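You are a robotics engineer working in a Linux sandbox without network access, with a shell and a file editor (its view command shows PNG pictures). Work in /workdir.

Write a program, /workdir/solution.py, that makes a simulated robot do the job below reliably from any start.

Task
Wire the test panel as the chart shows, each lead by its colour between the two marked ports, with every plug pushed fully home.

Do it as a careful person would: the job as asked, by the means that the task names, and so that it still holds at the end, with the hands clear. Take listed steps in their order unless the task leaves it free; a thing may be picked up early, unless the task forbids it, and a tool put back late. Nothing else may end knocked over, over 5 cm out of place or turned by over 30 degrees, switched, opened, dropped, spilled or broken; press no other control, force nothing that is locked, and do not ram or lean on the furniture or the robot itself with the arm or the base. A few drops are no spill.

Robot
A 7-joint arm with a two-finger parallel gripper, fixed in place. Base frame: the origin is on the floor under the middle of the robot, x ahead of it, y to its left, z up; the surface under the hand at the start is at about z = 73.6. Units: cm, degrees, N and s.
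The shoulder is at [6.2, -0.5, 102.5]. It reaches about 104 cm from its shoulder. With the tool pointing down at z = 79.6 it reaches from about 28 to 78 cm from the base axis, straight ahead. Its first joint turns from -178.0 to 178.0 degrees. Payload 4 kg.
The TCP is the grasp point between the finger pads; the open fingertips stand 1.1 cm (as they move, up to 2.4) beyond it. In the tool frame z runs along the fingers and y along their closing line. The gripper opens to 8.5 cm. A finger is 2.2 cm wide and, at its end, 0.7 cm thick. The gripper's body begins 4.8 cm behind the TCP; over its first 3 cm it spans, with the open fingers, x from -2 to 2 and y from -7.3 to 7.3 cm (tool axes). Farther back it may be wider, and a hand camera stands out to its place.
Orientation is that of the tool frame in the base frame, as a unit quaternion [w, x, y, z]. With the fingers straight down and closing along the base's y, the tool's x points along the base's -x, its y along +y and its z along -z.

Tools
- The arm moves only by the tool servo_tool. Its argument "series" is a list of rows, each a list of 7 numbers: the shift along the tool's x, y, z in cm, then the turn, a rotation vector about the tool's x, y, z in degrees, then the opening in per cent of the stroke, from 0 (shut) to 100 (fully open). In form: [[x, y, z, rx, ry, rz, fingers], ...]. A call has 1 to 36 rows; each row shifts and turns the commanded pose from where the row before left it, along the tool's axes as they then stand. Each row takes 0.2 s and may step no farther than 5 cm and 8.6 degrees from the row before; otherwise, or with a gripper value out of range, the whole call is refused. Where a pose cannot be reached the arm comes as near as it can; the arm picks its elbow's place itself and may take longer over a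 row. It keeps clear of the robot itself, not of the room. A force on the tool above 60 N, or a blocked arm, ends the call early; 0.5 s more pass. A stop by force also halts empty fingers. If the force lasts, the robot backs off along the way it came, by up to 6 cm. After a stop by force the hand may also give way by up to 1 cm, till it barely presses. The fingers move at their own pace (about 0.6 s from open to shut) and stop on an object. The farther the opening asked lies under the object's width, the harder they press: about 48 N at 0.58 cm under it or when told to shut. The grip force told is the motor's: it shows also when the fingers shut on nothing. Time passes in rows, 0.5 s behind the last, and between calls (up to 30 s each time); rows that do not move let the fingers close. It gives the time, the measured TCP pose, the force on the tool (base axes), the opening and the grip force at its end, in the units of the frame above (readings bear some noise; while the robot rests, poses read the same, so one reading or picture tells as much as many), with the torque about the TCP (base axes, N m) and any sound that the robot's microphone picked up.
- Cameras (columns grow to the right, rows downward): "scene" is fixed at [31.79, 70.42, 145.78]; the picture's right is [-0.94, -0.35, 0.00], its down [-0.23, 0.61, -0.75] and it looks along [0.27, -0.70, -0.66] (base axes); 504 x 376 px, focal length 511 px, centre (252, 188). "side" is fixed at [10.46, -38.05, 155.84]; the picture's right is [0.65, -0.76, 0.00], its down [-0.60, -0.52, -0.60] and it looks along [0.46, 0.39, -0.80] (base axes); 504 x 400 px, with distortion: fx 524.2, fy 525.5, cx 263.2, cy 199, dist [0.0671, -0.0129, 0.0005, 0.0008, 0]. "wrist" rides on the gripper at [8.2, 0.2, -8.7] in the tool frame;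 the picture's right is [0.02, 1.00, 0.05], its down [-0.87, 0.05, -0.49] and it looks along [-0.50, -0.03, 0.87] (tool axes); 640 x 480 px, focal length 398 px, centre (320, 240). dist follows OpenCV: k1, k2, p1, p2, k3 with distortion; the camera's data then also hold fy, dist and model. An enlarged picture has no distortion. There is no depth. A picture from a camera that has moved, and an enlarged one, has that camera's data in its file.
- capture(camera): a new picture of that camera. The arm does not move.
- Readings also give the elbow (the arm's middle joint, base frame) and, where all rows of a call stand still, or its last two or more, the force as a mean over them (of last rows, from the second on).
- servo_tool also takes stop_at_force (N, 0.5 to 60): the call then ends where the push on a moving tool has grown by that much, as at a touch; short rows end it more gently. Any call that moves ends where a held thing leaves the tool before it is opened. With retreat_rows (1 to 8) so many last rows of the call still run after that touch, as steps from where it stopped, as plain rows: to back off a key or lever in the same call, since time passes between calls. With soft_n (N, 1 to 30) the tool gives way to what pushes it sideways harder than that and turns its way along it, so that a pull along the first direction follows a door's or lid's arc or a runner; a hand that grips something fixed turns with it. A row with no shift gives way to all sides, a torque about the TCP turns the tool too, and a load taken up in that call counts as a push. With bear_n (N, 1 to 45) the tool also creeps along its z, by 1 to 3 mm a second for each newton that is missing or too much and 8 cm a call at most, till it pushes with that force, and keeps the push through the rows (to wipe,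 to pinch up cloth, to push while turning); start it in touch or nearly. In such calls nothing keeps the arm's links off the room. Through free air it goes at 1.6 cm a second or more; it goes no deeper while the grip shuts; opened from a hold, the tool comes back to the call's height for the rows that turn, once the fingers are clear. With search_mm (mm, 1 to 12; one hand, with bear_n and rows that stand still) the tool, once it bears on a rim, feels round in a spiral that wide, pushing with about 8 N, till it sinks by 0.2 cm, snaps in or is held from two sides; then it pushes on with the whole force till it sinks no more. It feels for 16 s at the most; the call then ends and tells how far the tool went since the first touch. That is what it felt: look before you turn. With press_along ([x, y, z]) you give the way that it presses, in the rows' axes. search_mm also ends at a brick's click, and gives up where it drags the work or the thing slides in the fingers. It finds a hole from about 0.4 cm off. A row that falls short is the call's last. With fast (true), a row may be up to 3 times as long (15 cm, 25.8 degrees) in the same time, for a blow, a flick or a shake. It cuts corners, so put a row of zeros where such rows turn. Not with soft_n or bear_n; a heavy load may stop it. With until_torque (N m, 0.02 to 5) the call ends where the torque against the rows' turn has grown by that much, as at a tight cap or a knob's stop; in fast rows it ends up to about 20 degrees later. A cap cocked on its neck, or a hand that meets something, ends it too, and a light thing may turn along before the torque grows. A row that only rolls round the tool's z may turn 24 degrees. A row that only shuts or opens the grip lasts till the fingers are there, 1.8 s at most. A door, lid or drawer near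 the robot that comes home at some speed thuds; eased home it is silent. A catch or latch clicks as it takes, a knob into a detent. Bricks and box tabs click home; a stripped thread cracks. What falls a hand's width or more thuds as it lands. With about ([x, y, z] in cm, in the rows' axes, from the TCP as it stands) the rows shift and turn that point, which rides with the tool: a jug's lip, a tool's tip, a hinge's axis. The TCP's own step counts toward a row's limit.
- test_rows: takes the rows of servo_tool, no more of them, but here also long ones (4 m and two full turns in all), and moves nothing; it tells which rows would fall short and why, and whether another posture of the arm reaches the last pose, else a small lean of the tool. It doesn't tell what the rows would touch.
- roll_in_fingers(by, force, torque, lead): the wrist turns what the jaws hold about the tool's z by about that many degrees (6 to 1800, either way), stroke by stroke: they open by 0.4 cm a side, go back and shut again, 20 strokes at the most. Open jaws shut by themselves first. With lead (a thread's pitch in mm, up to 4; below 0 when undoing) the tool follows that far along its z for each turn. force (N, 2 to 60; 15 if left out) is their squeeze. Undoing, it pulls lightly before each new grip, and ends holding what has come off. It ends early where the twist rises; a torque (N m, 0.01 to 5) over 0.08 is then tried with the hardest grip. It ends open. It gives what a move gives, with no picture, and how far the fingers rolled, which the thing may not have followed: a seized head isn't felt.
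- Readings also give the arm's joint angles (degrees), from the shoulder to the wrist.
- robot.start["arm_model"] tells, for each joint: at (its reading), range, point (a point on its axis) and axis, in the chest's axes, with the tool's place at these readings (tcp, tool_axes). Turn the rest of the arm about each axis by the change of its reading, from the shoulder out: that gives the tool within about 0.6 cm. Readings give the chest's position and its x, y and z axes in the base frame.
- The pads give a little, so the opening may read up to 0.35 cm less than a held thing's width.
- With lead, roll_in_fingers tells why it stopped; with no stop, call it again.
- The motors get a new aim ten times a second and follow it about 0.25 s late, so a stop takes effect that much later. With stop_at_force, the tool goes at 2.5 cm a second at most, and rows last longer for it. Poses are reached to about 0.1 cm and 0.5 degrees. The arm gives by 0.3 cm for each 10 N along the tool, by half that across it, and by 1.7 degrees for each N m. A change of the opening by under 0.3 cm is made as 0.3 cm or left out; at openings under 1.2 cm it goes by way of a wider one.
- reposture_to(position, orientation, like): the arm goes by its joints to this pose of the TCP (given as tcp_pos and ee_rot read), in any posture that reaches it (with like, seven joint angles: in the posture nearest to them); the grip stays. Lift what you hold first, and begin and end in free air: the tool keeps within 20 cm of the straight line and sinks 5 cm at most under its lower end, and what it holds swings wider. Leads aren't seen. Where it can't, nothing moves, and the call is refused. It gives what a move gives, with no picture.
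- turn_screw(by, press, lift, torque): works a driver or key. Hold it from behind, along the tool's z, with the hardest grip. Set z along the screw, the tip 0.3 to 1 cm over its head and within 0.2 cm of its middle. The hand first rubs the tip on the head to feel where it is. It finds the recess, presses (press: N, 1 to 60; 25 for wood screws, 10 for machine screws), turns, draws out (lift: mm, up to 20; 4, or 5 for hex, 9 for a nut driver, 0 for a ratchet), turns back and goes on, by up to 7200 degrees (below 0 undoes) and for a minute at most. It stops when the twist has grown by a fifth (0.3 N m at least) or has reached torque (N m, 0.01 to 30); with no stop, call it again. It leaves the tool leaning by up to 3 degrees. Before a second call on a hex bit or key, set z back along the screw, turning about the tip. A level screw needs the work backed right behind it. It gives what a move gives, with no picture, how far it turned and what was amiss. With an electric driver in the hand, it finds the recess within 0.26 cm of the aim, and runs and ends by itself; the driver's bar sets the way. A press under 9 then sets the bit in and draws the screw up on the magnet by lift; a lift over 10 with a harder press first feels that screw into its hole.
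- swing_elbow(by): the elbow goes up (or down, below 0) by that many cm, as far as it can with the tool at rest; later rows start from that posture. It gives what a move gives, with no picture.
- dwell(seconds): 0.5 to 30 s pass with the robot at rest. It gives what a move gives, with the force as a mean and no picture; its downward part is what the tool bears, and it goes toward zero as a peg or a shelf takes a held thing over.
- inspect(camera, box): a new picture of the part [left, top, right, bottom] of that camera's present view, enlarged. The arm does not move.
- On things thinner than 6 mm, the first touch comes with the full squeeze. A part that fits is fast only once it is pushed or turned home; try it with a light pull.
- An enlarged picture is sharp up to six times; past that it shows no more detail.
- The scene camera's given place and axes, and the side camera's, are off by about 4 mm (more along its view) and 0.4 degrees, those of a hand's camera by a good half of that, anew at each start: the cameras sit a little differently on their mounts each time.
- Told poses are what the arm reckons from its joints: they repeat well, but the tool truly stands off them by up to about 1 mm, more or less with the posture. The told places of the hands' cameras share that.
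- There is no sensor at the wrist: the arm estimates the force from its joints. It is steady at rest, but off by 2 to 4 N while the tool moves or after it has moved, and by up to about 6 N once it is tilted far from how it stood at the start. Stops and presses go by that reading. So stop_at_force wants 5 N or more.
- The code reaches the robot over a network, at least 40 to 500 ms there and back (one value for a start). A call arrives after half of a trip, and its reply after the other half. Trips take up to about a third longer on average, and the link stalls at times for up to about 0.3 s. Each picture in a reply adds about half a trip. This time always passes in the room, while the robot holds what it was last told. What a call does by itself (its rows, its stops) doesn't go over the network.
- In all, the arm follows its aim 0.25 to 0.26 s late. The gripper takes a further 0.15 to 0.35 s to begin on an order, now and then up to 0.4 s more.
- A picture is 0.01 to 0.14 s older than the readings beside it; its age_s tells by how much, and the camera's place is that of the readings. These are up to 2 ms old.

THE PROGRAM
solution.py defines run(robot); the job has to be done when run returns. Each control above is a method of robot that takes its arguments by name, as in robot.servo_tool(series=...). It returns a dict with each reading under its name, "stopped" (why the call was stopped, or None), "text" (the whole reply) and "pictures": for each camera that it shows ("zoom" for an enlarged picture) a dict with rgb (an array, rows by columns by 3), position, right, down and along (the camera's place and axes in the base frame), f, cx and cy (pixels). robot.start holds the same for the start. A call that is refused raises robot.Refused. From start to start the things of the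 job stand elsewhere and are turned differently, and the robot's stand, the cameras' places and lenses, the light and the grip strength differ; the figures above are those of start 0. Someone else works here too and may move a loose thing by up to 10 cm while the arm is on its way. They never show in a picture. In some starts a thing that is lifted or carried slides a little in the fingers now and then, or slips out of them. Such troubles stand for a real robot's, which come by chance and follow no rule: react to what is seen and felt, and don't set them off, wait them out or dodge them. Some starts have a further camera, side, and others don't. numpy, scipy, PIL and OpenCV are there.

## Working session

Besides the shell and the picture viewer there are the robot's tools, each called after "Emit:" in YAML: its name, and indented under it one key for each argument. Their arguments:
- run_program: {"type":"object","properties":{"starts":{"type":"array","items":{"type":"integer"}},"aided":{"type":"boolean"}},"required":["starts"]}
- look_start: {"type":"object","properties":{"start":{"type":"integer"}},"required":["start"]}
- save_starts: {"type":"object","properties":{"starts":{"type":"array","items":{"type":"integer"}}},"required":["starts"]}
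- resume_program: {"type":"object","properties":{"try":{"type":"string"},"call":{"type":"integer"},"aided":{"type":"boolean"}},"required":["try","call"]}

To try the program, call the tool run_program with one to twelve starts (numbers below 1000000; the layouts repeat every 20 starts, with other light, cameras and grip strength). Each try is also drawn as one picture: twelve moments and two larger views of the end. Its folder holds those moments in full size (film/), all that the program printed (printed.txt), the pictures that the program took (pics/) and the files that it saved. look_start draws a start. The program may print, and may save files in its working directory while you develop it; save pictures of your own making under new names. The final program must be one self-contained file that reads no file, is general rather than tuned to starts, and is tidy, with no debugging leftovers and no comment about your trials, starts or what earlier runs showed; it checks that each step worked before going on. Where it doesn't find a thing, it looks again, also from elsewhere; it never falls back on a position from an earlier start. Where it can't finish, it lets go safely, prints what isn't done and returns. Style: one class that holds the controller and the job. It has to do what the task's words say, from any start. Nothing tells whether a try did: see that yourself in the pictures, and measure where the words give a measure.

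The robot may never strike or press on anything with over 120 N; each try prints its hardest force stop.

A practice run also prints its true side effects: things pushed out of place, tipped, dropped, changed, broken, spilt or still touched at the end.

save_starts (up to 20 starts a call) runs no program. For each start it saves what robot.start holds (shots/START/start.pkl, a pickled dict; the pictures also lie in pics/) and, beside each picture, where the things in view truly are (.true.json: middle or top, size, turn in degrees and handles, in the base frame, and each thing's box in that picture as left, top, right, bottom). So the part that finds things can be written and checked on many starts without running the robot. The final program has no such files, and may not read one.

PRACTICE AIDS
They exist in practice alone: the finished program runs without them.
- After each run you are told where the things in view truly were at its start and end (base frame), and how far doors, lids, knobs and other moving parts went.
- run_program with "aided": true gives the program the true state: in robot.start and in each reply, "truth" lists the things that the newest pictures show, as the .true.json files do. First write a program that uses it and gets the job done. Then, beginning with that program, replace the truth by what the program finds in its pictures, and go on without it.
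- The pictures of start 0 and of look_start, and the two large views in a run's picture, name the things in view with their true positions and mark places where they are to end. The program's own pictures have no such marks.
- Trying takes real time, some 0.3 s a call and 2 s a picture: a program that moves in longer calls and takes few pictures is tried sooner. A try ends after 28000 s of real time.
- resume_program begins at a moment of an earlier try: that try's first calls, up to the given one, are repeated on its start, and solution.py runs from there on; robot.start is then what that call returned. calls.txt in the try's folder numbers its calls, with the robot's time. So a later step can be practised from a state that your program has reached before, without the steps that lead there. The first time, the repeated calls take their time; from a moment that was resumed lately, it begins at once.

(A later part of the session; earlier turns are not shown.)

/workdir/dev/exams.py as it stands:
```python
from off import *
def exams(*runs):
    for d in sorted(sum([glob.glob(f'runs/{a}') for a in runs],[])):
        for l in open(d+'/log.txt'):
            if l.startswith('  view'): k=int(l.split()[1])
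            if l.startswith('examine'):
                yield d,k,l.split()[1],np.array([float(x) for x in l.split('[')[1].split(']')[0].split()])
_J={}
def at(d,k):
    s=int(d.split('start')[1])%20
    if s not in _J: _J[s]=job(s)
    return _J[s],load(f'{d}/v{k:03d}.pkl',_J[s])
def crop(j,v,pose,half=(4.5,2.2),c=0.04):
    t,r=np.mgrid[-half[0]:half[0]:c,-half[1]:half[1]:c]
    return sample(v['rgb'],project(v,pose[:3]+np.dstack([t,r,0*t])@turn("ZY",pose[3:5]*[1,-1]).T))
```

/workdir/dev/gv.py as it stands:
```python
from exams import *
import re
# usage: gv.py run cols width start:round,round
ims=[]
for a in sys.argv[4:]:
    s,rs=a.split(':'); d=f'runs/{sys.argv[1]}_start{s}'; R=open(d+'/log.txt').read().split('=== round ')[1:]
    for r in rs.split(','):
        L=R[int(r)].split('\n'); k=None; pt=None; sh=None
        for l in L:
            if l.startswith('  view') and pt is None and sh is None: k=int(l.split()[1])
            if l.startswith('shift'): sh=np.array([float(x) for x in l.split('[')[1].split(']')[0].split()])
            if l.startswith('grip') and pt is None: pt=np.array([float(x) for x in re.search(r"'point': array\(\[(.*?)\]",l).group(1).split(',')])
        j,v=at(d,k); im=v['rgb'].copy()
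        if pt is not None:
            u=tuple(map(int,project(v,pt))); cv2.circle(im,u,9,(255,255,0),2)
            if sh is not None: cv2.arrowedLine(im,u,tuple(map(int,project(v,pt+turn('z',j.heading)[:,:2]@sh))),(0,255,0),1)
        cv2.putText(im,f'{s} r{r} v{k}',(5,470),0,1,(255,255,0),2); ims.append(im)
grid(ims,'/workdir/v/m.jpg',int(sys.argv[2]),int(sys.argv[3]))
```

```bash
cd /workdir && grep -c PINX runs/039_*/log.txt | sed 's/.*://' | tr '\n' ' '; sed -n '/def plug_in/,/return index in/p' dev/g_plugin.py; ./br2 runs/039_start309 | cut -c1-200; grep -B6 -A8 -m1 "CAUGHT" runs/039_start309/log.txt | sed 's/  */ /g; s/\[ /[/g; s/ J \[[^]]*\]//' | cut -c1-110; ./py dev/gv.py 039 3 360 309:5,6,7
```

```text
0 0 0 0 0 0 0 0 0 0 0 0     def plug_in(self, plug, grip):
        index = min(self.open_ports(plug["colour"]), key=lambda port: abs(PORT_Y[port]))
        if not self.close_on(grip):
            return False
        held = np.r_[(plug["pose"][:3] - self.tcp) @ self.axes * [1, 0, 1], plug["pose"][4] - self.attitude[2]]
        clear = self.tcp - 2.3 * turn("z", plug["pose"][3])[:, 0] + 0.2 * UP
        if self.pin_crossed(plug) and self.hand_fits(clear, self.attitude, self.gap):
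            print('PINX')  # DBG
            self.move(clear, step=0.5, stop_at_force=7.0)
        self.hooked.discard(plug["colour"])
        held = self.take_aim(index, held) if self.carry(index, held, self.under_finished_loop(plug)) else None
        if held is not None and self.insert(index, held):
            self.let_go()
        else:
            print('FAIL', self.gap, self.stopped)  # DBG
            self.put_down()
        self.check_port(index)
        return index in self.plugged
##### runs/039_start309
 survey 42 0.013 chart8
ok2 ok1 ok4 ok7 ok5 r5 c192 v41: s1 ex-red CAUGHT CAUGHT FAIL 1.32 None T! T(-1.6,-0.5,2.9) gap6=1.26/0.04
r6 c218 v45: s1 ex-red shift [-2. -9.] 8 G(0.4,-0.0)
r7 c235 v48: s1 ex-red BLIND51 P(6 n9 max8) ok6
ok3 r9 c300 v58: s1 ex-black P(0 n8 max6 end0.7 snap) T! T(0.3,0.0,-0.5) gap0=-0.03/0.58
ALLOK
 . t533.6 [63.1 30.13 76.54] [50. 0. 4.3] F [0.3 0. 0.8] gap 2.35 0.2 
grip {'cost': 0.0, 'place': array([63.089, 30.127, 76.526]), 'attitude': array([49.573, 0. , 4.266]), 'opening
 . t535.3 [63.1 30.13 76.55] [50. 0. 4.3] F [0.2 0.1 1.2] gap 1.32 79.7 
 . t537.7 [63.08 30.19 79.08] [50. 0. 4.3] F [-0.7 -0.7 0.5] gap 1.32 79.5 
 . t544.0 [60.59 27.91 86.38] [49.9 0. 0.3] F [2.9 0.3 -3.2] gap 1.32 80.0 
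 . t546.1 [60.54 26.37 86.1 ] [46.2 0. 0.5] F [3.8 0.6 -2.9] gap 1.32 79.8 stopped in row 7: the force on the 
CAUGHT
 . t547.2 [60.52 27.93 86.47] [46.2 0. 0.3] F [1.3 -1.5 0.9] gap 1.32 79.7 
 . t549.1 [60.51 26.69 86.27] [43.3 0. 0.6] F [2.2 0.4 -2.5] gap 1.32 79.6 stopped in row 6: the force on the 
CAUGHT
 . t550.1 [60.51 27.82 86.58] [42.9 0. 0.3] F [2. -0.1 -1.3] gap 1.32 79.6 
FAIL 1.32 None
 . t551.1 [60.47 27.92 86.56] [42.8 0.1 0.1] F [0.8 0.1 -0.8] gap 1.32 79.4 
 . t553.6 [58.89 27.87 82.24] [42.8 0.1 0. ] F [0.7 -0.8 0.1] gap 1.32 80.2 
 . t556.5 [58.89 27.92 76.74] [42.9 0.1 0.1] F [0.5 0.7 2.3] gap 1.32 80.0 
```

View /workdir/v/m.jpg

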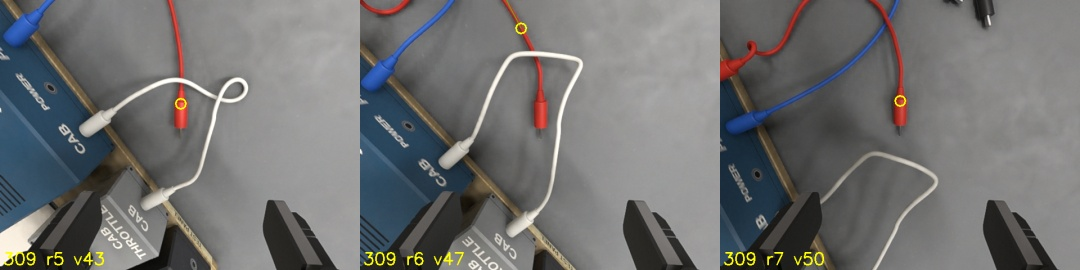

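```bash
cd /workdir && wc -l dev/*.py solution.py && cat mk mkfinal && cat dev/g_plugin.py
```

```text
   159 dev/a_head.py
   143 dev/b_arm.py
    37 dev/base.py
    38 dev/brief.py
   257 dev/c_panel.py
    13 dev/charts.py
    22 dev/charts2.py
    30 dev/clear.py
    19 dev/col.py
    39 dev/dbg.py
    31 dev/e1.py
    35 dev/e2.py
   285 dev/e_plugs.py
    12 dev/ed.py
    15 dev/exams.py
   195 dev/f_grip.py
     4 dev/full.py
   421 dev/g_plugin.py
    18 dev/gv.py
    14 dev/inj.py
    12 dev/mont.py
    12 dev/mounts.py
    35 dev/off.py
     5 dev/pic.py
    10 dev/pushes.py
    22 dev/restore.py
    28 dev/s312.py
     8 dev/side.py
    35 dev/t1.py
    15 dev/t2.py
    43 dev/t3.py
    22 dev/tri.py
    16 dev/truth.py
    11 dev/tugs.py
     9 dev/vs.py
     9 dev/vs2.py
    10 dev/vs3.py
    16 dev/x1.py
    11 dev/x2.py
    24 dev/xbase.py
  1503 solution.py
  3643 total
#!/bin/bash
cd /workdir; cat dev/[a-z]_*.py dev/dbg.py dev/$1.py > solution.py; python3 -m py_compile solution.py; date
#!/bin/bash
cd /workdir; { cat dev/[a-z]_*.py | grep -v '# DBG$'; printf '\n\ndef run(robot):\n    PanelWiring(robot).run()\n'; } > solution.py; python3 -m py_compile solution.py; date

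    # ------------------------------------------------------------------ the plug in the hand

    def holding(self):
        return abs(self.gap - 2 * BODY_RADIUS * self.scale) < 0.25

    def held_outline(self, colour):
        """Points on those edges of a plug that show between the fingers, and the way the edges run there."""
        tip, pin = BODY_HALF + PIN_LENGTH[colour], PIN_RADIUS[colour]
        arcs = ((tip - 0.12, pin - 0.05, range(-50, 51, 25)), (BODY_HALF, 0.63, range(-60, 61, 12)),
                (-1.27, 0.625, (-135, -125, -115, 115, 125, 135)), (-1.31, 0.42, range(-60, 61, 30)),
                (TAIL, 0.28, (-130, -120, -40, 0, 40, 120, 130)))
        edges = [((t, radius * np.sin(angle), radius * np.cos(angle)), (0.0, np.cos(angle), -np.sin(angle)))
                 for t, radius, angles in arcs for angle in np.radians(angles)]
        for side in (-1, 1):
            edges += [((t, side * (0.28 + 0.14 * (t - TAIL)), 0.0), (1.0, side * 0.14, 0.0))
                      for t in np.linspace(-2.25, -1.7, 5)]
            edges += [((t, side * pin, 0.0), (1.0, 0.0, 0.0)) for t in np.arange(tip - 0.2, 2.0, -0.2)]
        return np.transpose(edges, (1, 0, 2)) * self.scale

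    def held_scores(self, view, colour, holds, blur):
        """How well the picture's edges bear out each of these ways of holding the plug, from 0 to 1."""
        per_cm = view["f"] / np.linalg.norm(view["tcp"] - view["eye"])
        logs = log_colour(view["rgb"], blur * per_cm)
        across, down = (np.gradient(logs, axis=axis) * blur * per_cm for axis in (1, 0))
        tensor = np.dstack([(across * across).sum(-1), (across * down).sum(-1), (down * down).sum(-1)])
        tensor /= tensor[..., :1] + tensor[..., 2:] + 0.12 ** 2
        points, runs = self.held_outline(colour)
        frames = view["tool"] @ np.diag([-1.0, 1.0, -1.0]) @ turn("y", -holds[:, 3:])
        placed = (view["tcp"] + holds[:, :3] @ view["tool"].T)[:, None] + points @ frames.transpose(0, 2, 1)
        pixels = project(view, placed)
        run = unit(project(view, placed + 0.01 * runs @ frames.transpose(0, 2, 1)) - pixels)
        weights = np.dstack([run[..., 1] ** 2, -2 * run[..., 0] * run[..., 1], run[..., 0] ** 2])
        return np.sqrt(np.abs((sample(tensor, pixels) * weights).sum(-1))).mean(1)

    def fit_held(self, view, colour, held, spread):
        """The hold that suits the picture best, about within the spread of the given one, and its score.

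        A hold is the middle of the plug's body in the tool frame, then the rise of its pin against the tool.
        """
        random = np.random.default_rng(0)
        holds = held + spread * random.normal(size=(12000, 4))
        for blur in (0.04, 0.03, 0.02, 0.015, 0.015):
            scores = self.held_scores(view, colour, holds, blur)
            order = np.argsort(0.01 * (((holds - held) / spread) ** 2).sum(1) - scores)
            best, score = holds[order[:60]], scores[order[0]]
            first, second, third = random.choice(best, (3, 2500))
            jitter = random.normal(size=first.shape) * blur * [0.5, 0.3, 0.5, 20.0]
            holds = np.r_[best, first + 0.5 * (second - third) + jitter]
        return best[0], score

    def check_held(self, view, colour, held):
        """The hold as the picture shows it, in case the plug has slid. None if no such plug shows."""
        steady, steady_score = self.fit_held(view, colour, held, np.array([0.08, 0.04, 0.04, 1.0]))
        slid, slid_score = self.fit_held(view, colour, held, np.array([0.6, 0.04, 0.35, 14.0]))
        print('  # fit', steady - held, round(steady_score, 2), slid - held, round(slid_score, 2))  # DBG
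        if slid_score > steady_score + 0.05: print('SLID%d' % view['n'], (slid - held).round(1))  # DBG
        if max(steady_score, slid_score) < 0.33:
            print('NOHELD%d' % view['n'])  # DBG
            return None
        return slid if slid_score > steady_score + 0.05 else steady

    def put_down(self):
        """Lays whatever the fingers hold on the table before the panel."""
        if self.opening == 0.0 and self.gap > 0.03:
            x, y, _ = self.to_panel(self.tcp)
            place = self.drawn_in(self.from_panel([min(x, -12.0), min(y, 18.0), 8.0]))
            self.move(self.tcp - turn("z", self.heading)[:, 0] * np.clip(x + 7.0, 0.0, 4.0), stop_at_force=15.0)
            self.move(place, self.attitude * [1, 0, 0], stop_at_force=TUG)
            self.move(self.tcp * [1, 1, 0] + UP * (self.origin[2] + 2.7), stop_at_force=7.0)
        self.let_go()

    # ------------------------------------------------------------------ plugging in

    def home_pose(self, index, held):
        """The hand's pose with the held plug fully home. The hand rolls about the plug to reach a far port."""
        body = self.from_panel([-BODY_HALF, PORT_Y[index], PORT_Z])
        side = np.sign(wrap(bearing(body - self.shoulder) - self.heading))
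        for roll in range(0, 38, 2):
            attitude = np.array([self.heading, side * roll, -held[3]])
            place = body - tool_axes(attitude) @ held[:3]
            if self.reach(place, attitude) < EASY_REACH + roll / 20:
                break
        return place, attitude

    def ready_pose(self, index, held, clearance):
        """The hand's pose with the pin's tip that far before the port."""
        home, attitude = self.home_pose(index, held)
        distance = PIN_LENGTH[self.wiring[index]] * self.scale + clearance
        return home - turn("z", self.heading)[:, 0] * distance, attitude

    def carry(self, index, held, gently):
        """Lifts the plug over the other leads and lowers it before its port. Stops if the cord catches."""
        ready, attitude = self.ready_pose(index, held, 1.1)
        back = -turn("z", self.heading)[:, 0]
        level = UP * (self.origin[2] + 12.5)
        above = ready * [1, 1, 0] + level + back
        lifted = self.tcp * [1, 1, 0] + level + back * max(self.to_panel(self.tcp)[0] + 11.0, 0.0)
        trail = 13.0 if len(self.open_ports(self.wiring[index])) == 2 else 5.0  # keeps a loose end off the panel
        legs = [(self.tcp + UP * 2.5, self.attitude),
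                (self.drawn_in(lifted + 2.5 * unit(above - lifted)), self.attitude * [1, 0, 0]),
                (self.drawn_in(above + trail * back), attitude * [1, 0, 0]), (above, attitude), (ready, attitude)]
        for leg in legs:
            if not self.pull(*leg, gently):
                self.hooked.add(self.wiring[index])
                return False
            if not self.holding():
                return False
        return np.linalg.norm(ready - self.tcp) < 1.0

    def look_between_fingers(self, held):
        return self.enlarge(self.tcp + self.axes @ (held[:3] - [1.1, 0.0, 0.0]), 10.0)

    def sight_port(self, index, view):
        """Whether the empty port shows between the fingers. If so, the panel's place is corrected by it."""
        rings = [ring[5:-5, 5:-5] for ring in self.port_patterns(view)]
        marks = self.find_marks(dict(view, gap=WIDE_OPEN), rings, (PORT_Y[index], PORT_Z), 0.45, 0.5)
        print('  # port', index, [(m['place'] - (PORT_Y[index], PORT_Z), m['score']) for m in marks])  # DBG
        if marks:
            self.fit_panel([(view, (0.0, PORT_Y[index], PORT_Z), marks[0]["pixel"])], [0.2, 0.2, 0.01, 0.0, 0.0, 0.0])
        return bool(marks)

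    def take_aim(self, index, held):
        """Looks between the fingers at the plug and its port. Gives the hold; None if the plug can't go in so."""
        for _ in range(3):
            view = self.look_between_fingers(held)
            seen = self.check_held(view, self.wiring[index], held)
            if seen is None or not self.hand_fits(*self.home_pose(index, seen), self.gap, 0.05):
                print('UNFIT')  # DBG
                return None
            print('held', self.wiring[index], view['n'], seen, self.true_error(self.held_pose(seen), self.wiring[index]))  # DBG
            moved, held = np.abs(seen - held) @ [1.0, 0.0, 1.0, 0.05] > 0.5, seen
            if not moved:
                break
            self.move(*self.ready_pose(index, held, 1.1), step=0.5, stop_at_force=TUG)
        if self.sight_port(index, view):
            return held
        # The port is hidden or beyond the picture's edge: then its last measured place has to do.
        in_picture = project(view, self.port(index) + 0.85 * UP)[1] < len(view["rgb"]) - 1
        print(('NOPORT%d' if in_picture else 'BLIND%d') % view['n'])  # DBG
        return held if abs(held[3]) < 15.0 and (index == self.last_port_seen or not in_picture) else None

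    def twist_strokes(self, index, held):
        """Steps that turn the plug to and fro about its axis, within the arm's reach and clear of the next port."""
        home, attitude = self.home_pose(index, held)
        body = home + tool_axes(attitude) @ held[:3]
        rolled = {roll: attitude + [0.0, roll, 0.0] for roll in range(-24, 25)}
        free = [0] + [roll for roll, leant in rolled.items()
                      if abs(leant[1]) < 40.0 and self.reach(body - tool_axes(leant) @ held[:3], leant) < FULL_REACH]
        low = max(min(free), min(-12, max(free) - 24))
        high = min(max(free), low + 24)
        strokes = np.diff([0, high, low, high, low, 0])
        counts = np.abs(strokes) // 5 + 1
        return np.repeat(strokes / counts, counts)

    def twist(self, held, strokes, feed):
        """Runs the strokes while the plug goes that far into the panel. Gives the push on it at their end."""
        inward = turn("z", self.heading)[:, 0]
        axis = inward @ self.axes
        self.servo([*(np.r_[feed / len(strokes) * axis, stroke * axis] for stroke in strokes), *np.zeros((2, 6))],
                   about=held[:3].tolist())
        return -self.force @ inward

    def press(self, index, held):
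        """Twists the plug in until it snaps home. False if its pin is not in the port.

        A straight push would have to be hard enough to shove the loose panel away.
        """
        home, _ = self.home_pose(index, held)
        inward, strokes = turn("z", self.heading)[:, 0], self.twist_strokes(index, held)
        pin_length = PIN_LENGTH[self.wiring[index]] * self.scale
        short, push, stalled = (home - self.tcp) @ inward, -self.force @ inward, False
        missed = False
        for cycle in range(20):
            seated = self.snapped or (short < 0.1 and stalled)
            feed = np.clip((7.0 + 0.5 * cycle - push) / 20.0, 0.1 * seated, 0.25 if short > 0.65 else 0.18)
            if not self.hand_fits(self.tcp + feed * inward - 1.5 * UP, self.attitude, self.gap, -0.1):
                print('NEAR')  # DBG
                break
            push = self.twist(held, strokes, feed)
            before, short = short, (home - self.tcp) @ inward
            stalled = push > 9.0 and before - short < 0.03
            print('  push', self.wiring[index], index, np.r_[(self.tcp - home) @ turn('z', self.heading), (self.force @ turn('z', self.heading))[1:], len(strokes)], round(push, 1), self.snapped)  # DBG
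            astray = np.linalg.norm(home - self.tcp - short * inward) > 0.5
            missed = not self.snapped and (astray or not self.holding() or (short > pin_length - 0.35 and push > 7.5))
            if seated or missed or short < -0.5:
                break
        self.move(self.tcp - inward * (np.clip(push / 20.0, 0.0, 1.5) + 0.6 * missed), step=0.3)
        if self.snapped:
            self.latched.add(index)
        return not missed

    def insert(self, index, held):
        """Feeds the pin into the port, a little higher or lower if it catches, and pushes the plug home."""
        self.snapped = False
        self.latched.discard(index)
        for offset in (0.0, -0.15, 0.15, -0.3, 0.3):
            start, attitude = self.ready_pose(index, held, 0.4)
            start += offset * tool_axes(attitude)[:, 2]
            self.move(start, attitude, step=0.5)
            self.settle(start, attitude, 0.08)
            stroke = PIN_LENGTH[self.wiring[index]] * self.scale + 0.2
            self.move(self.tcp + turn("z", self.heading)[:, 0] * stroke, step=0.15, stop_at_force=6.0)
            if not self.holding():
                return False
            if self.press(index, held):
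                return True
        return False

    def plug_in(self, plug, grip):
        index = min(self.open_ports(plug["colour"]), key=lambda port: abs(PORT_Y[port]))
        if not self.close_on(grip):
            return False
        held = np.r_[(plug["pose"][:3] - self.tcp) @ self.axes * [1, 0, 1], plug["pose"][4] - self.attitude[2]]
        clear = self.tcp - 2.3 * turn("z", plug["pose"][3])[:, 0] + 0.2 * UP
        if self.pin_crossed(plug) and self.hand_fits(clear, self.attitude, self.gap):
            print('PINX')  # DBG
            self.move(clear, step=0.5, stop_at_force=7.0)
        self.hooked.discard(plug["colour"])
        held = self.take_aim(index, held) if self.carry(index, held, self.under_finished_loop(plug)) else None
        if held is not None and self.insert(index, held):
            self.let_go()
        else:
            print('FAIL', self.gap, self.stopped)  # DBG
            self.put_down()
        self.check_port(index)
        return index in self.plugged

    def measure_gap(self, index, view):
        """How far the plug in that port stands out from fully home, in cm; None if no plug shows there."""
        fits = [self.fit_plug(np.r_[self.from_panel([-BODY_HALF - out, PORT_Y[index], PORT_Z]), self.heading, 0.0],
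                              [view], self.wiring[index], [0.5, 0.5, 0.01, 4.0, 0.5]) for out in (0.0, 0.5, 1.0)]
        pose, support = max(fits, key=lambda fit: fit[1])
        x, y, _ = self.to_panel(pose[:3])
        print('gap', index, self.wiring[index], round(-(x + BODY_HALF) * self.scale, 3), round(support, 2), y - PORT_Y[index], self.true_error(pose, self.wiring[index]))  # DBG
        return -(x + BODY_HALF) * self.scale if support > 0.4 and abs(y - PORT_Y[index]) < 0.3 else None

    def gap_at_port(self, index):
        """Looks at a port for its plug's gap; also from the side if neither a plug nor the empty port shows."""
        view = self.look_at(self.port(index), (self.heading, 0.0, 12.0), 22.0)
        if not self.track_panel(view) and self.find_panel_again():
            view = self.look_at(self.port(index), (self.heading, 0.0, 12.0), 22.0)
        self.last_port_seen = index
        gap = self.measure_gap(index, view)
        if gap is None and not self.find_marks(view, self.port_patterns(view), (PORT_Y[index], PORT_Z), 0.5, 0.65):
            aslant = (self.heading + 60.0 * np.sign(PORT_Y[index]), 0.0, 0.0)
            gap = self.measure_gap(index, self.look_at(self.port(index), aslant, 22.0))
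        return gap

    def close_on_seated(self, index, gap):
        """Takes the plug that stands that far out of the port by its rear end."""
        home, attitude = self.home_pose(index, REAR_HOLD)
        return self.close_on({"place": home - gap * turn("z", self.heading)[:, 0], "attitude": attitude, "opening": 2.8,
                              "width": 2 * BODY_RADIUS * self.scale, "point": self.port(index)})

    def reseat(self, index, gap):
        self.snapped = False
        if self.close_on_seated(index, gap):
            self.press(index, REAR_HOLD)
            self.let_go()

    def unplug(self, index):
        """Twists a plug out again and draws its lead into the open. False if it stays in its port."""
        if not self.close_on_seated(index, max(self.plugged[index], 0.0)):
            return False
        start, back, strokes = self.tcp, -turn("z", self.heading)[:, 0], self.twist_strokes(index, REAR_HOLD)
        ready, _ = self.ready_pose(index, REAR_HOLD, 1.1)
        self.popped, out, tug = not self.is_home(index), False, 0.0
        for _ in range(24):
            tug = -self.twist(REAR_HOLD, strokes, -np.clip((15.0 - tug) / 20.0, 0.0, 0.25))
            out = (self.tcp - ready) @ back > 0.0
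            print('  # out', (self.tcp - start) @ back, tug)  # DBG
            if out:
                break
        if out and (self.popped or self.sight_port(index, self.look_between_fingers(REAR_HOLD))):
            print('UNPLUGGED')  # DBG
            self.latched.discard(index)
            self.pull(self.drawn_in(self.tcp + 24.0 * back + 2.0 * UP), self.attitude * [1, 0, 0])
            self.put_down()
        else:
            print('STUCK')  # DBG
            self.move(start, step=0.3, stop_at_force=TUG)
            self.let_go()
        self.check_port(index)
        return index not in self.plugged

    def check_port(self, index):
        """Looks whether a plug sits in the port, and pushes it on if it is not fully home."""
        gap = self.gap_at_port(index)
        for _ in range(2):
            if gap is not None and (gap > HOME_GAP or index not in self.latched):
                self.reseat(index, gap)
                gap = self.gap_at_port(index)
        self.plugged.pop(index, None)
        if gap is not None:
            self.plugged[index] = gap

    # ------------------------------------------------------------------ the job

    def open_ports(self, colour):
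        return [index for index, wanted in enumerate(self.wiring) if wanted == colour and index not in self.plugged]

    def is_home(self, index):
        return index in self.latched and self.plugged.get(index, np.inf) < LOOSE_GAP

    def under_loop(self, plug, colour):
        """Whether the plug lies where the lead of that colour hangs once it is plugged in."""
        left, right = PORT_Y[np.array(self.wiring) == colour]
        x, y, _ = self.to_panel(plug["pose"][:3])
        return right - 2.0 < y < left + 2.0 and x > -10.0 - 0.5 * (left - right)

    def under_finished_loop(self, plug):
        return any(self.under_loop(plug, colour) for colour in COLOURS if not self.open_ports(colour))

    def lies_under_another(self, colour, plugs, tables):
        """Whether another cord cuts this lead in two in any of the pictures."""
        ends = np.array([plug["pose"][:3] for plug in plugs if plug["colour"] == colour])
        for table in tables:
            lead = cv2.morphologyEx(table[colour] + 1 - table["seen"], cv2.MORPH_CLOSE, disc(1))
            pieces = ndimage.maximum_filter(ndimage.label(lead > 0.5, np.ones((3, 3)))[0], 7).astype(np.float32)
            if len(set(sample(pieces, np.round(self.map_cells(table, ends)))) - {0}) > 1:
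                return True
        return False

    def leads_in_turn(self):
        """The lead that is half plugged in, unless it gives trouble; else all that are left."""
        left = [colour for colour in COLOURS if self.open_ports(colour) and self.setbacks[colour] <= MAX_SETBACKS]
        begun = [colour for colour in left if len(self.open_ports(colour)) == 1 and self.setbacks[colour] < PATIENCE]
        return begun or left

    def next_plug(self, colours):
        """The loose plug of these colours that is easiest to take and least likely to cause a tangle."""
        plugs, tables = self.scan_table(colours)

        def effort(plug):
            colour, grip = plug["colour"], self.working_grip(plug)
            costs = [grip["cost"] if grip else 1.5, 1.5, *(0.7 + other["cost"] for other in self.carrying_grips(plug))]
            return (0.5 * min(costs) + 3.0 * max(0.85 - plug["support"], 0.0) + 0.15 * self.pin_crossed(plug)
                    + 0.2 * COLOURS.index(colour) + 0.4 * max(self.setbacks[colour] - 2, 0)
                    + 1.0 * self.lies_under_another(colour, plugs, tables[:2])
                    + 1.2 * sum(self.under_loop(other, colour) for other in plugs if other["colour"] != colour)
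                    + 0.6 * self.under_finished_loop(plug))

        print('efforts', [round(effort(p), 2) for p in plugs])  # DBG
        return min(plugs, key=effort, default=None)

    def work_on(self, plug):
        """Plugs it in, or first lays it where the fingers can get at it. False if there is no way to take it."""
        colour, grip = plug["colour"], self.working_grip(plug)
        if not grip or grip["cost"] > 0.55 + 0.35 * self.shifts[colour]:
            other = self.shifting_grip(plug)
            if min(option["cost"] if option else np.inf for option in (grip, other)) > 0.7:
                middle = plug["pose"][:3] + 10.0 * unit(self.from_panel([-20.0, 0.0, BODY_RADIUS]) - plug["pose"][:3])
                view = self.look_at(middle, (self.heading, 0.0, -12.0), 29.0)
                wider = dict(plug, table=self.table_map(view, middle, (22.0, 22.0), 0.07))
                better = self.shifting_grip(wider)
                if better and (not other or better["cost"] < other["cost"]):
                    plug, other = wider, better
            if other and (not grip or other["cost"] + 0.1 + 0.2 * self.shifts[colour] < grip["cost"]):
                self.shift_plug(plug, other)
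                self.shifts[colour] += 1
                return True
        if grip:
            self.shifts[colour] = 0 if self.plug_in(plug, grip) else -1
        return grip is not None

    def take_next_step(self):
        """Brings one plug into its port, or nearer to being taken."""
        count, colours = len(self.plugged), self.leads_in_turn()
        sighted = self.next_plug(colours)
        plug = sighted and self.examine(sighted)
        if sighted:
            colours = [sighted["colour"]]
        if not (plug and self.work_on(plug)):
            if sighted:
                self.failed_grips.append((sighted["pose"][:3], 1.5))
            for index in [index for index in self.plugged if self.wiring[index] in colours]:
                self.check_port(index)
                self.draw_out(index)
        for colour in colours:
            self.setbacks[colour] = 0 if len(self.plugged) > count else self.setbacks[colour] + (1 if sighted else 3)

    def start_over_where_stuck(self):
        """Unplugs each plug that won't go home, as when a cord is pinched, or whose lead can't be finished."""
        for index in list(self.plugged):
            colour = self.wiring[index]
            stuck = not self.is_home(index) or (self.open_ports(colour) and self.setbacks[colour] >= PATIENCE)
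            if stuck and self.restarts[colour] < MAX_RESTARTS:
                self.restarts[colour] += 1
                if self.gap_at_port(index) is not None and self.unplug(index):
                    self.setbacks[colour], self.shifts[colour], self.snags[colour] = 0, 0, []

    def wire_panel(self):
        for _ in range(MAX_ROUNDS):
            print('=== round', _, sorted(self.plugged), 'call', self.robot.calls)  # DBG
            if _ > 34: break  # DBG
            self.take_next_step()
            if not self.leads_in_turn():
                for index in range(len(PORT_Y)):
                    self.check_port(index)
            self.start_over_where_stuck()
            if not self.leads_in_turn():
                return

    def run(self):
        try:
            if not self.find_panel():
                print("Not done: the test panel was not found.")
            elif not self.read_chart():
                print("Not done: the chart could not be read.")
            else:
                self.wire_panel()
            self.look_at(self.from_panel([-8, 0, 0]), (self.heading, 0, 10), 42)  # DBG
            self.take_posture()
        except self.robot.Refused as refusal:
            print(f"Stopped, as the robot refused a move: {refusal}")
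            self.put_down()
        print('END', sorted(self.plugged))  # DBG
        for index, colour in enumerate(self.wiring):
            if not self.is_home(index):
                print(f"Not done: no {colour} plug is fully home in port {index + 1} from the left.")
```

```bash
cd /workdir && cat dev/f_grip.py
```

```text
    # ------------------------------------------------------------------ taking a plug

    def hand_fits(self, place, attitude, opening, margin=0.35):
        """Whether the arm reaches that pose with the gripper and its camera clear of the panel."""
        tip, half = finger_reach(opening), opening / 2
        section = np.array([(1.1, half + 0.7, tip), (1.1, half + 1.4, 1.0), (1.9, half + 3.2, -2.4), (2.0, 6.6, -6.2)])
        edge = np.concatenate([np.linspace(low, high, 6) for low, high in zip(section, section[1:])])
        camera = self.camera_place + list(itertools.product((-2.5, 2.5), (-2.5, 2.5), (2.0,)))
        hull = np.concatenate([edge * [end, side, 1] for end in (-1, 1) for side in (-1, 1)] + [camera])
        x, y, z = self.to_panel(place + hull @ tool_axes(attitude).T).T
        top = np.where((np.abs(y) < 10.5) | (x > 3.5), 8.6, 7.1) + margin
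        touches = (x + margin > np.where(z < 2.0, -0.25, 0.0)) & (x < 12.5) & (np.abs(y) < 30.5) & (z < top)
        return not touches.any() and NEAR_REACH < self.reach(place, attitude) < FULL_REACH

    def meets_seated_plug(self, place, attitude, opening):
        """Whether the fingers would come down on a plug that sits in a port."""
        spots = [(x, PORT_Y[index], PORT_Z) for index in self.plugged for x in np.linspace(TAIL - BODY_HALF, -1.0, 4)]
        local = (self.from_panel(np.reshape(spots, (-1, 3))) - place) @ tool_axes(attitude)
        return (np.abs(local[:, :2]) < [1.35, opening / 2 + 1.75]).all(1).any()

    def plan_grips(self, table, things, point, heading, rise, radius, cost):
        """Ways to set the fingers down either side of a round thing, each with a cost for what is in their way."""
        axes = turn("z", heading)
        across = np.arange(0.0, 2.2, 0.06)
        grid = np.stack(np.meshgrid(np.arange(-1.2, 1.21, 0.06), radius + across, [0.0]), -1)[:, :, 0]
        plays, costs = [], []
        for side in (1, -1):
            area = sample(things, self.map_cells(table, point + grid * [1, side, 1] @ axes.T), 0.15).sum(1) * 0.06 ** 2
            options = {play: bias + 2.0 * area[np.abs(across - play - 0.35) < 0.45].sum()
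                       + area[across < play - 0.1].sum() for play, bias in ((0.5, 0.0), (0.25, 0.08), (1.0, 0.05))}
            plays.append(min(options, key=options.get))
            costs.append(min(options.values()))
        attitude = np.array([self.wrist_heading(heading, point), 0.0, np.clip(rise, -20.0, 20.0)])
        lowest = self.origin[2] + 0.08 + 1.1 * abs(np.sin(np.radians(attitude[2])))
        depth = np.clip(point[2] - lowest, 0.1, 0.8)
        place = point + axes[:, 1] * (plays[0] - plays[1]) / 2 - tool_axes(attitude)[:, 2] * (2.4 - depth)
        opening = 2 * radius + sum(plays)
        cost += sum(costs) + 0.7 * sum(np.linalg.norm(point - failed) < near for failed, near in self.failed_grips)
        between = point + np.mgrid[-1:1:9j, -radius:radius:5j, 0:0:1j].reshape(3, -1).T @ axes.T
        cost += 1.2 * sample(table["tether"], self.map_cells(table, between)).max()
        cost += 0.8 * self.meets_seated_plug(place, attitude, opening)
        grip = {"place": place, "attitude": attitude, "opening": opening, "cost": cost, "point": point,
                "width": 2 * radius}
        return [grip] if self.hand_fits(place, attitude, opening) else []

    def plug_grips(self, plug, spots, flip=0.0, lean=0.0):
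        """Grips on a plug, at spots given as (distance along it, radius there, cost)."""
        pose, things = plug["pose"], self.clutter(plug["table"], plug)
        burden = 1.0 * (plug["colour"] in self.hooked or self.covered(plug))
        return [grip for along, radius, cost in spots for grip in self.plan_grips(
            plug["table"], things, pose[:3] + along * self.scale * plug_axis(pose), pose[3] + flip,
            pose[4] * np.cos(np.radians(flip)) + lean, radius * self.scale, cost + burden)]

    def working_grip(self, plug):
        """The best grip from which the plug can be pushed home with the hand clear of the panel, if there is one."""
        spots = [(along, BODY_RADIUS, cost) for along, cost in ((-1.0, 0.0), (-0.75, 0.08), (-1.25, 0.15))]
        return min(self.plug_grips(plug, spots, lean=4.5), key=lambda grip: grip["cost"], default=None)

    def cord_grips(self, plug):
        """Grips on the cord behind a plug."""
        table, view, grips = plug["table"], plug["table"]["view"], []
        cord = self.cord_behind(plug)
        cord[:, 2] = table["corner"][2]
        for index in range(2, len(cord) - 2):
            things = self.clutter(table, plug, cord[max(index - 4, 0):index + 5])
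            point = on_plane(view, project(view, cord[index, :3]), self.origin + 0.2 * UP, UP)
            cost = 0.2 + 0.02 * index + 0.15 * max(self.shifts[plug["colour"]], 0)
            for flip in (0.0, 180.0):
                grips += self.plan_grips(table, things, point, cord[index, 3] + flip, 0.0, 0.3, cost)
        return grips

    def carrying_grips(self, plug):
        """Grips anywhere on a plug's body or on its pin, either way round."""
        spots = [(along, BODY_RADIUS, 0.0) for along in (-1.6, -0.8, 0.0, 0.8, 1.6)]
        spots += [(BODY_HALF + beyond / self.scale, 0.25, cost) for beyond, cost in ((1.35, 0.3), (1.7, 0.4))
                  if beyond < PIN_LENGTH[plug["colour"]] + 0.45]
        return self.plug_grips(plug, spots) + self.plug_grips(plug, spots, 180.0)

    def crosses_loop(self, table, point, shifts):
        """Whether each of these shifts from the point leads across the loop of a lead that is plugged in."""
        loops = sum((table[colour] for colour in COLOURS if not self.open_ports(colour)), 0.0 * table["seen"])
        return (sample(loops, self.map_cells(table, np.linspace(point, point + shifts, 100))) > 0.8).any(0)

    def shifting_grip(self, plug, by_cord_only=False):
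        """The best grip of any kind to lay the plug somewhere else, outside the other leads' loops if possible."""
        grips = self.cord_grips(plug) + ([] if by_cord_only else self.carrying_grips(plug))
        for grip in grips:
            grip["cost"] += 0.6 * self.crosses_loop(plug["table"], grip["point"], -14.0 * turn("z", self.heading)[:, 0])
        return min(grips, key=lambda grip: grip["cost"] + abs(grip["attitude"][0] - self.attitude[0]) / 2000,
                   default=None)

    def close_on(self, grip):
        """Sets the fingers down and shuts them. False, with the hand raised again, if they hold something else."""
        place, attitude = grip["place"], grip["attitude"]
        self.opening = grip["opening"]
        up = turn("ZX", attitude[:2]) @ UP
        if self.move(place + up * 7.0, attitude, via=[(place + up * 9.5, attitude)], step=2.5):
            if self.move(place + up * 1.7, attitude, stop_at_force=9.0):
                self.settle(place + up * 1.7, attitude, 0.12)
                self.move(place, attitude, step=0.3, stop_at_force=7.0)
        short = self.tcp[2] - place[2]
        print('grip', {'cost': 0, **grip}, 'short', short)  # DBG
        if short < 0.42:
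            if self.stopped:
                self.move(self.tcp + 0.08 * UP)
            self.set_fingers(0.0)
            if self.gap > 0.03 and abs(self.gap - grip["width"]) < (0.2 if grip["width"] > 1.0 else 0.6):
                return True
        self.failed_grips.append((grip["point"], 0.7))
        self.let_go(grip["opening"])
        return False

    def pull(self, place, attitude, gently=True):
        """Moves with a lead in the hand. If its cord catches, gives it slack and tries once more, with less force."""
        start = self.tcp
        for pace, limit in ((0.3, 7.0) if gently else (1.5, TUG), (0.3, 5.0)):
            if self.move(place, attitude, step=pace, stop_at_force=limit):
                return True
            print('CAUGHT')  # DBG
            if self.gap < 0.03:
                break
            self.move(self.tcp + (start - self.tcp) * 6.0 / max(np.linalg.norm(start - self.tcp), 6.0), step=1.0)
        return False

    def let_go(self, opening=2.5):
        """Opens the fingers a little, draws them back along themselves, and sheds any cord by opening them wide."""
        self.set_fingers(max(opening, self.gap + 0.4))
        self.move(self.tcp - self.axes[:, 2] * 3.0, step=1.0)
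        inward = unit((self.shoulder - self.tcp) * [1, 1, 0]) * (self.reach(self.tcp, self.attitude) > 60.0)
        rise = max(self.origin[2] + SAFE_HEIGHT - self.tcp[2], 1.0)
        self.move(self.tcp + UP * rise + inward * 2.0, step=2.5, stop_at_force=TUG)
        self.set_fingers(WIDE_OPEN)

    def free_shift(self, plug, grip):
        """A shift to a bare piece of table, across as little as may be, that does not stretch a half-plugged lead."""
        table, place = plug["table"], plug["pose"][:3]
        things = self.clutter(table, plug, self.cord_behind(plug))
        room = cv2.distanceTransform(np.uint8(things < 0.2), cv2.DIST_L2, 3) * table["cell"]
        room = np.minimum(room, 4.5) * (0.6 + 0.4 * table["seen"])
        shifts = np.array([turn("z", angle)[:, 0] * length for angle in range(0, 360, 15) for length in range(5, 14)])
        spots = place + shifts
        costs = 0.12 * np.linalg.norm(shifts, axis=1) - sample(room, self.map_cells(table, spots))
        ways = np.linspace(place + 0.3 * shifts, spots, 40)
        costs += 1.0 * (sample(things, self.map_cells(table, ways)) > 0.2).any(0)
        costs += 2.0 * self.crosses_loop(table, grip["point"], shifts)
        for ends in (spots, grip["point"] + shifts):
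            x = self.to_panel(ends)[:, 0]
            costs += 0.5 * (np.maximum(x + 13.0, 0.0) + np.maximum(-32.0 - x, 0.0))
        costs += [50.0 * (not self.hand_fits(grip["place"] + shift, grip["attitude"], 2.5)) for shift in shifts]
        if np.linalg.norm(grip["point"] - place) > 3.0:  # a cord can only pull
            costs += 6.0 * np.maximum(0.6 - unit(shifts) @ unit(grip["point"] - place), 0.0)
        for index in self.plugged:
            if self.wiring[index] == plug["colour"]:
                anchor = self.from_panel([-5.0, PORT_Y[index], 0.0])
                length = np.ptp(PORT_Y[np.array(self.wiring) == plug["colour"]]) + 9.0
                for end in (place, grip["point"]):
                    allowed = max(np.linalg.norm(end - anchor) - 1.0, length - np.linalg.norm(end - place))
                    costs += 2.0 * np.maximum(np.linalg.norm(end + shifts - anchor, axis=1) - allowed, 0.0)
        return shifts[costs.argmin()]

    def shift_plug(self, plug, grip):
        """Lays a plug that is hard to get at on a bare piece of table."""
        shift = self.free_shift(plug, grip)
        print('shift', (shift @ turn('z', self.heading))[:2].round(), round(np.linalg.norm(grip['point'] - plug['pose'][:3])), 'covered' * self.covered(plug), 'OVER' * int(self.crosses_loop(plug['table'], grip['point'], shift)))  # DBG
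        if self.close_on(grip):
            self.hooked.discard(plug["colour"])
            over = self.crosses_loop(plug["table"], grip["point"], shift)
            lifted = self.tcp + UP * (10.0 if over else 6.0)
            way = (lifted + (0.0 if over else 0.2) * shift, lifted + shift)
            if not all(self.pull(place, self.attitude) for place in way):
                print('TUG')  # DBG
                self.failed_grips.append((grip["point"], 1.5))
                self.snags[plug["colour"]].append(grip["point"])
            self.move(self.tcp * [1, 1, 0] + UP * (self.origin[2] + 2.7), stop_at_force=7.0)
            self.let_go()

    def draw_out(self, index):
        """Follows the cord from a port to where it goes out of sight, and draws its hidden end into the open."""
        for x in (-15.0, -2.0):
            middle = self.from_panel([x, PORT_Y[index], 0.0])
            view = self.look_at(middle, (self.heading, 0.0, -13.0), 42.0)
            table = self.table_map(view, middle, (30.0, 35.0), 0.08)
            plug = self.seated_plug(table, index)
            cord = self.trace_cord(table, plug, 50.0)
            if (self.to_panel(cord[:, :3])[:, 0] < -15.0).any():
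                break
        print('DRAW', len(cord))  # DBG
        if len(cord) > 24:
            cord = cord[::-1][:36] + [0.0, 0.0, 0.0, 180.0]
            pose = np.r_[cord[0, :3] - TAIL * turn("z", cord[0, 3])[:, 0], cord[0, 3], 0.0]
            plug.update(pose=pose, cord=cord, seated=False)
            grip = self.shifting_grip(plug, by_cord_only=True)
            if grip and grip["cost"] < 1.8:
                self.shift_plug(plug, grip)
```

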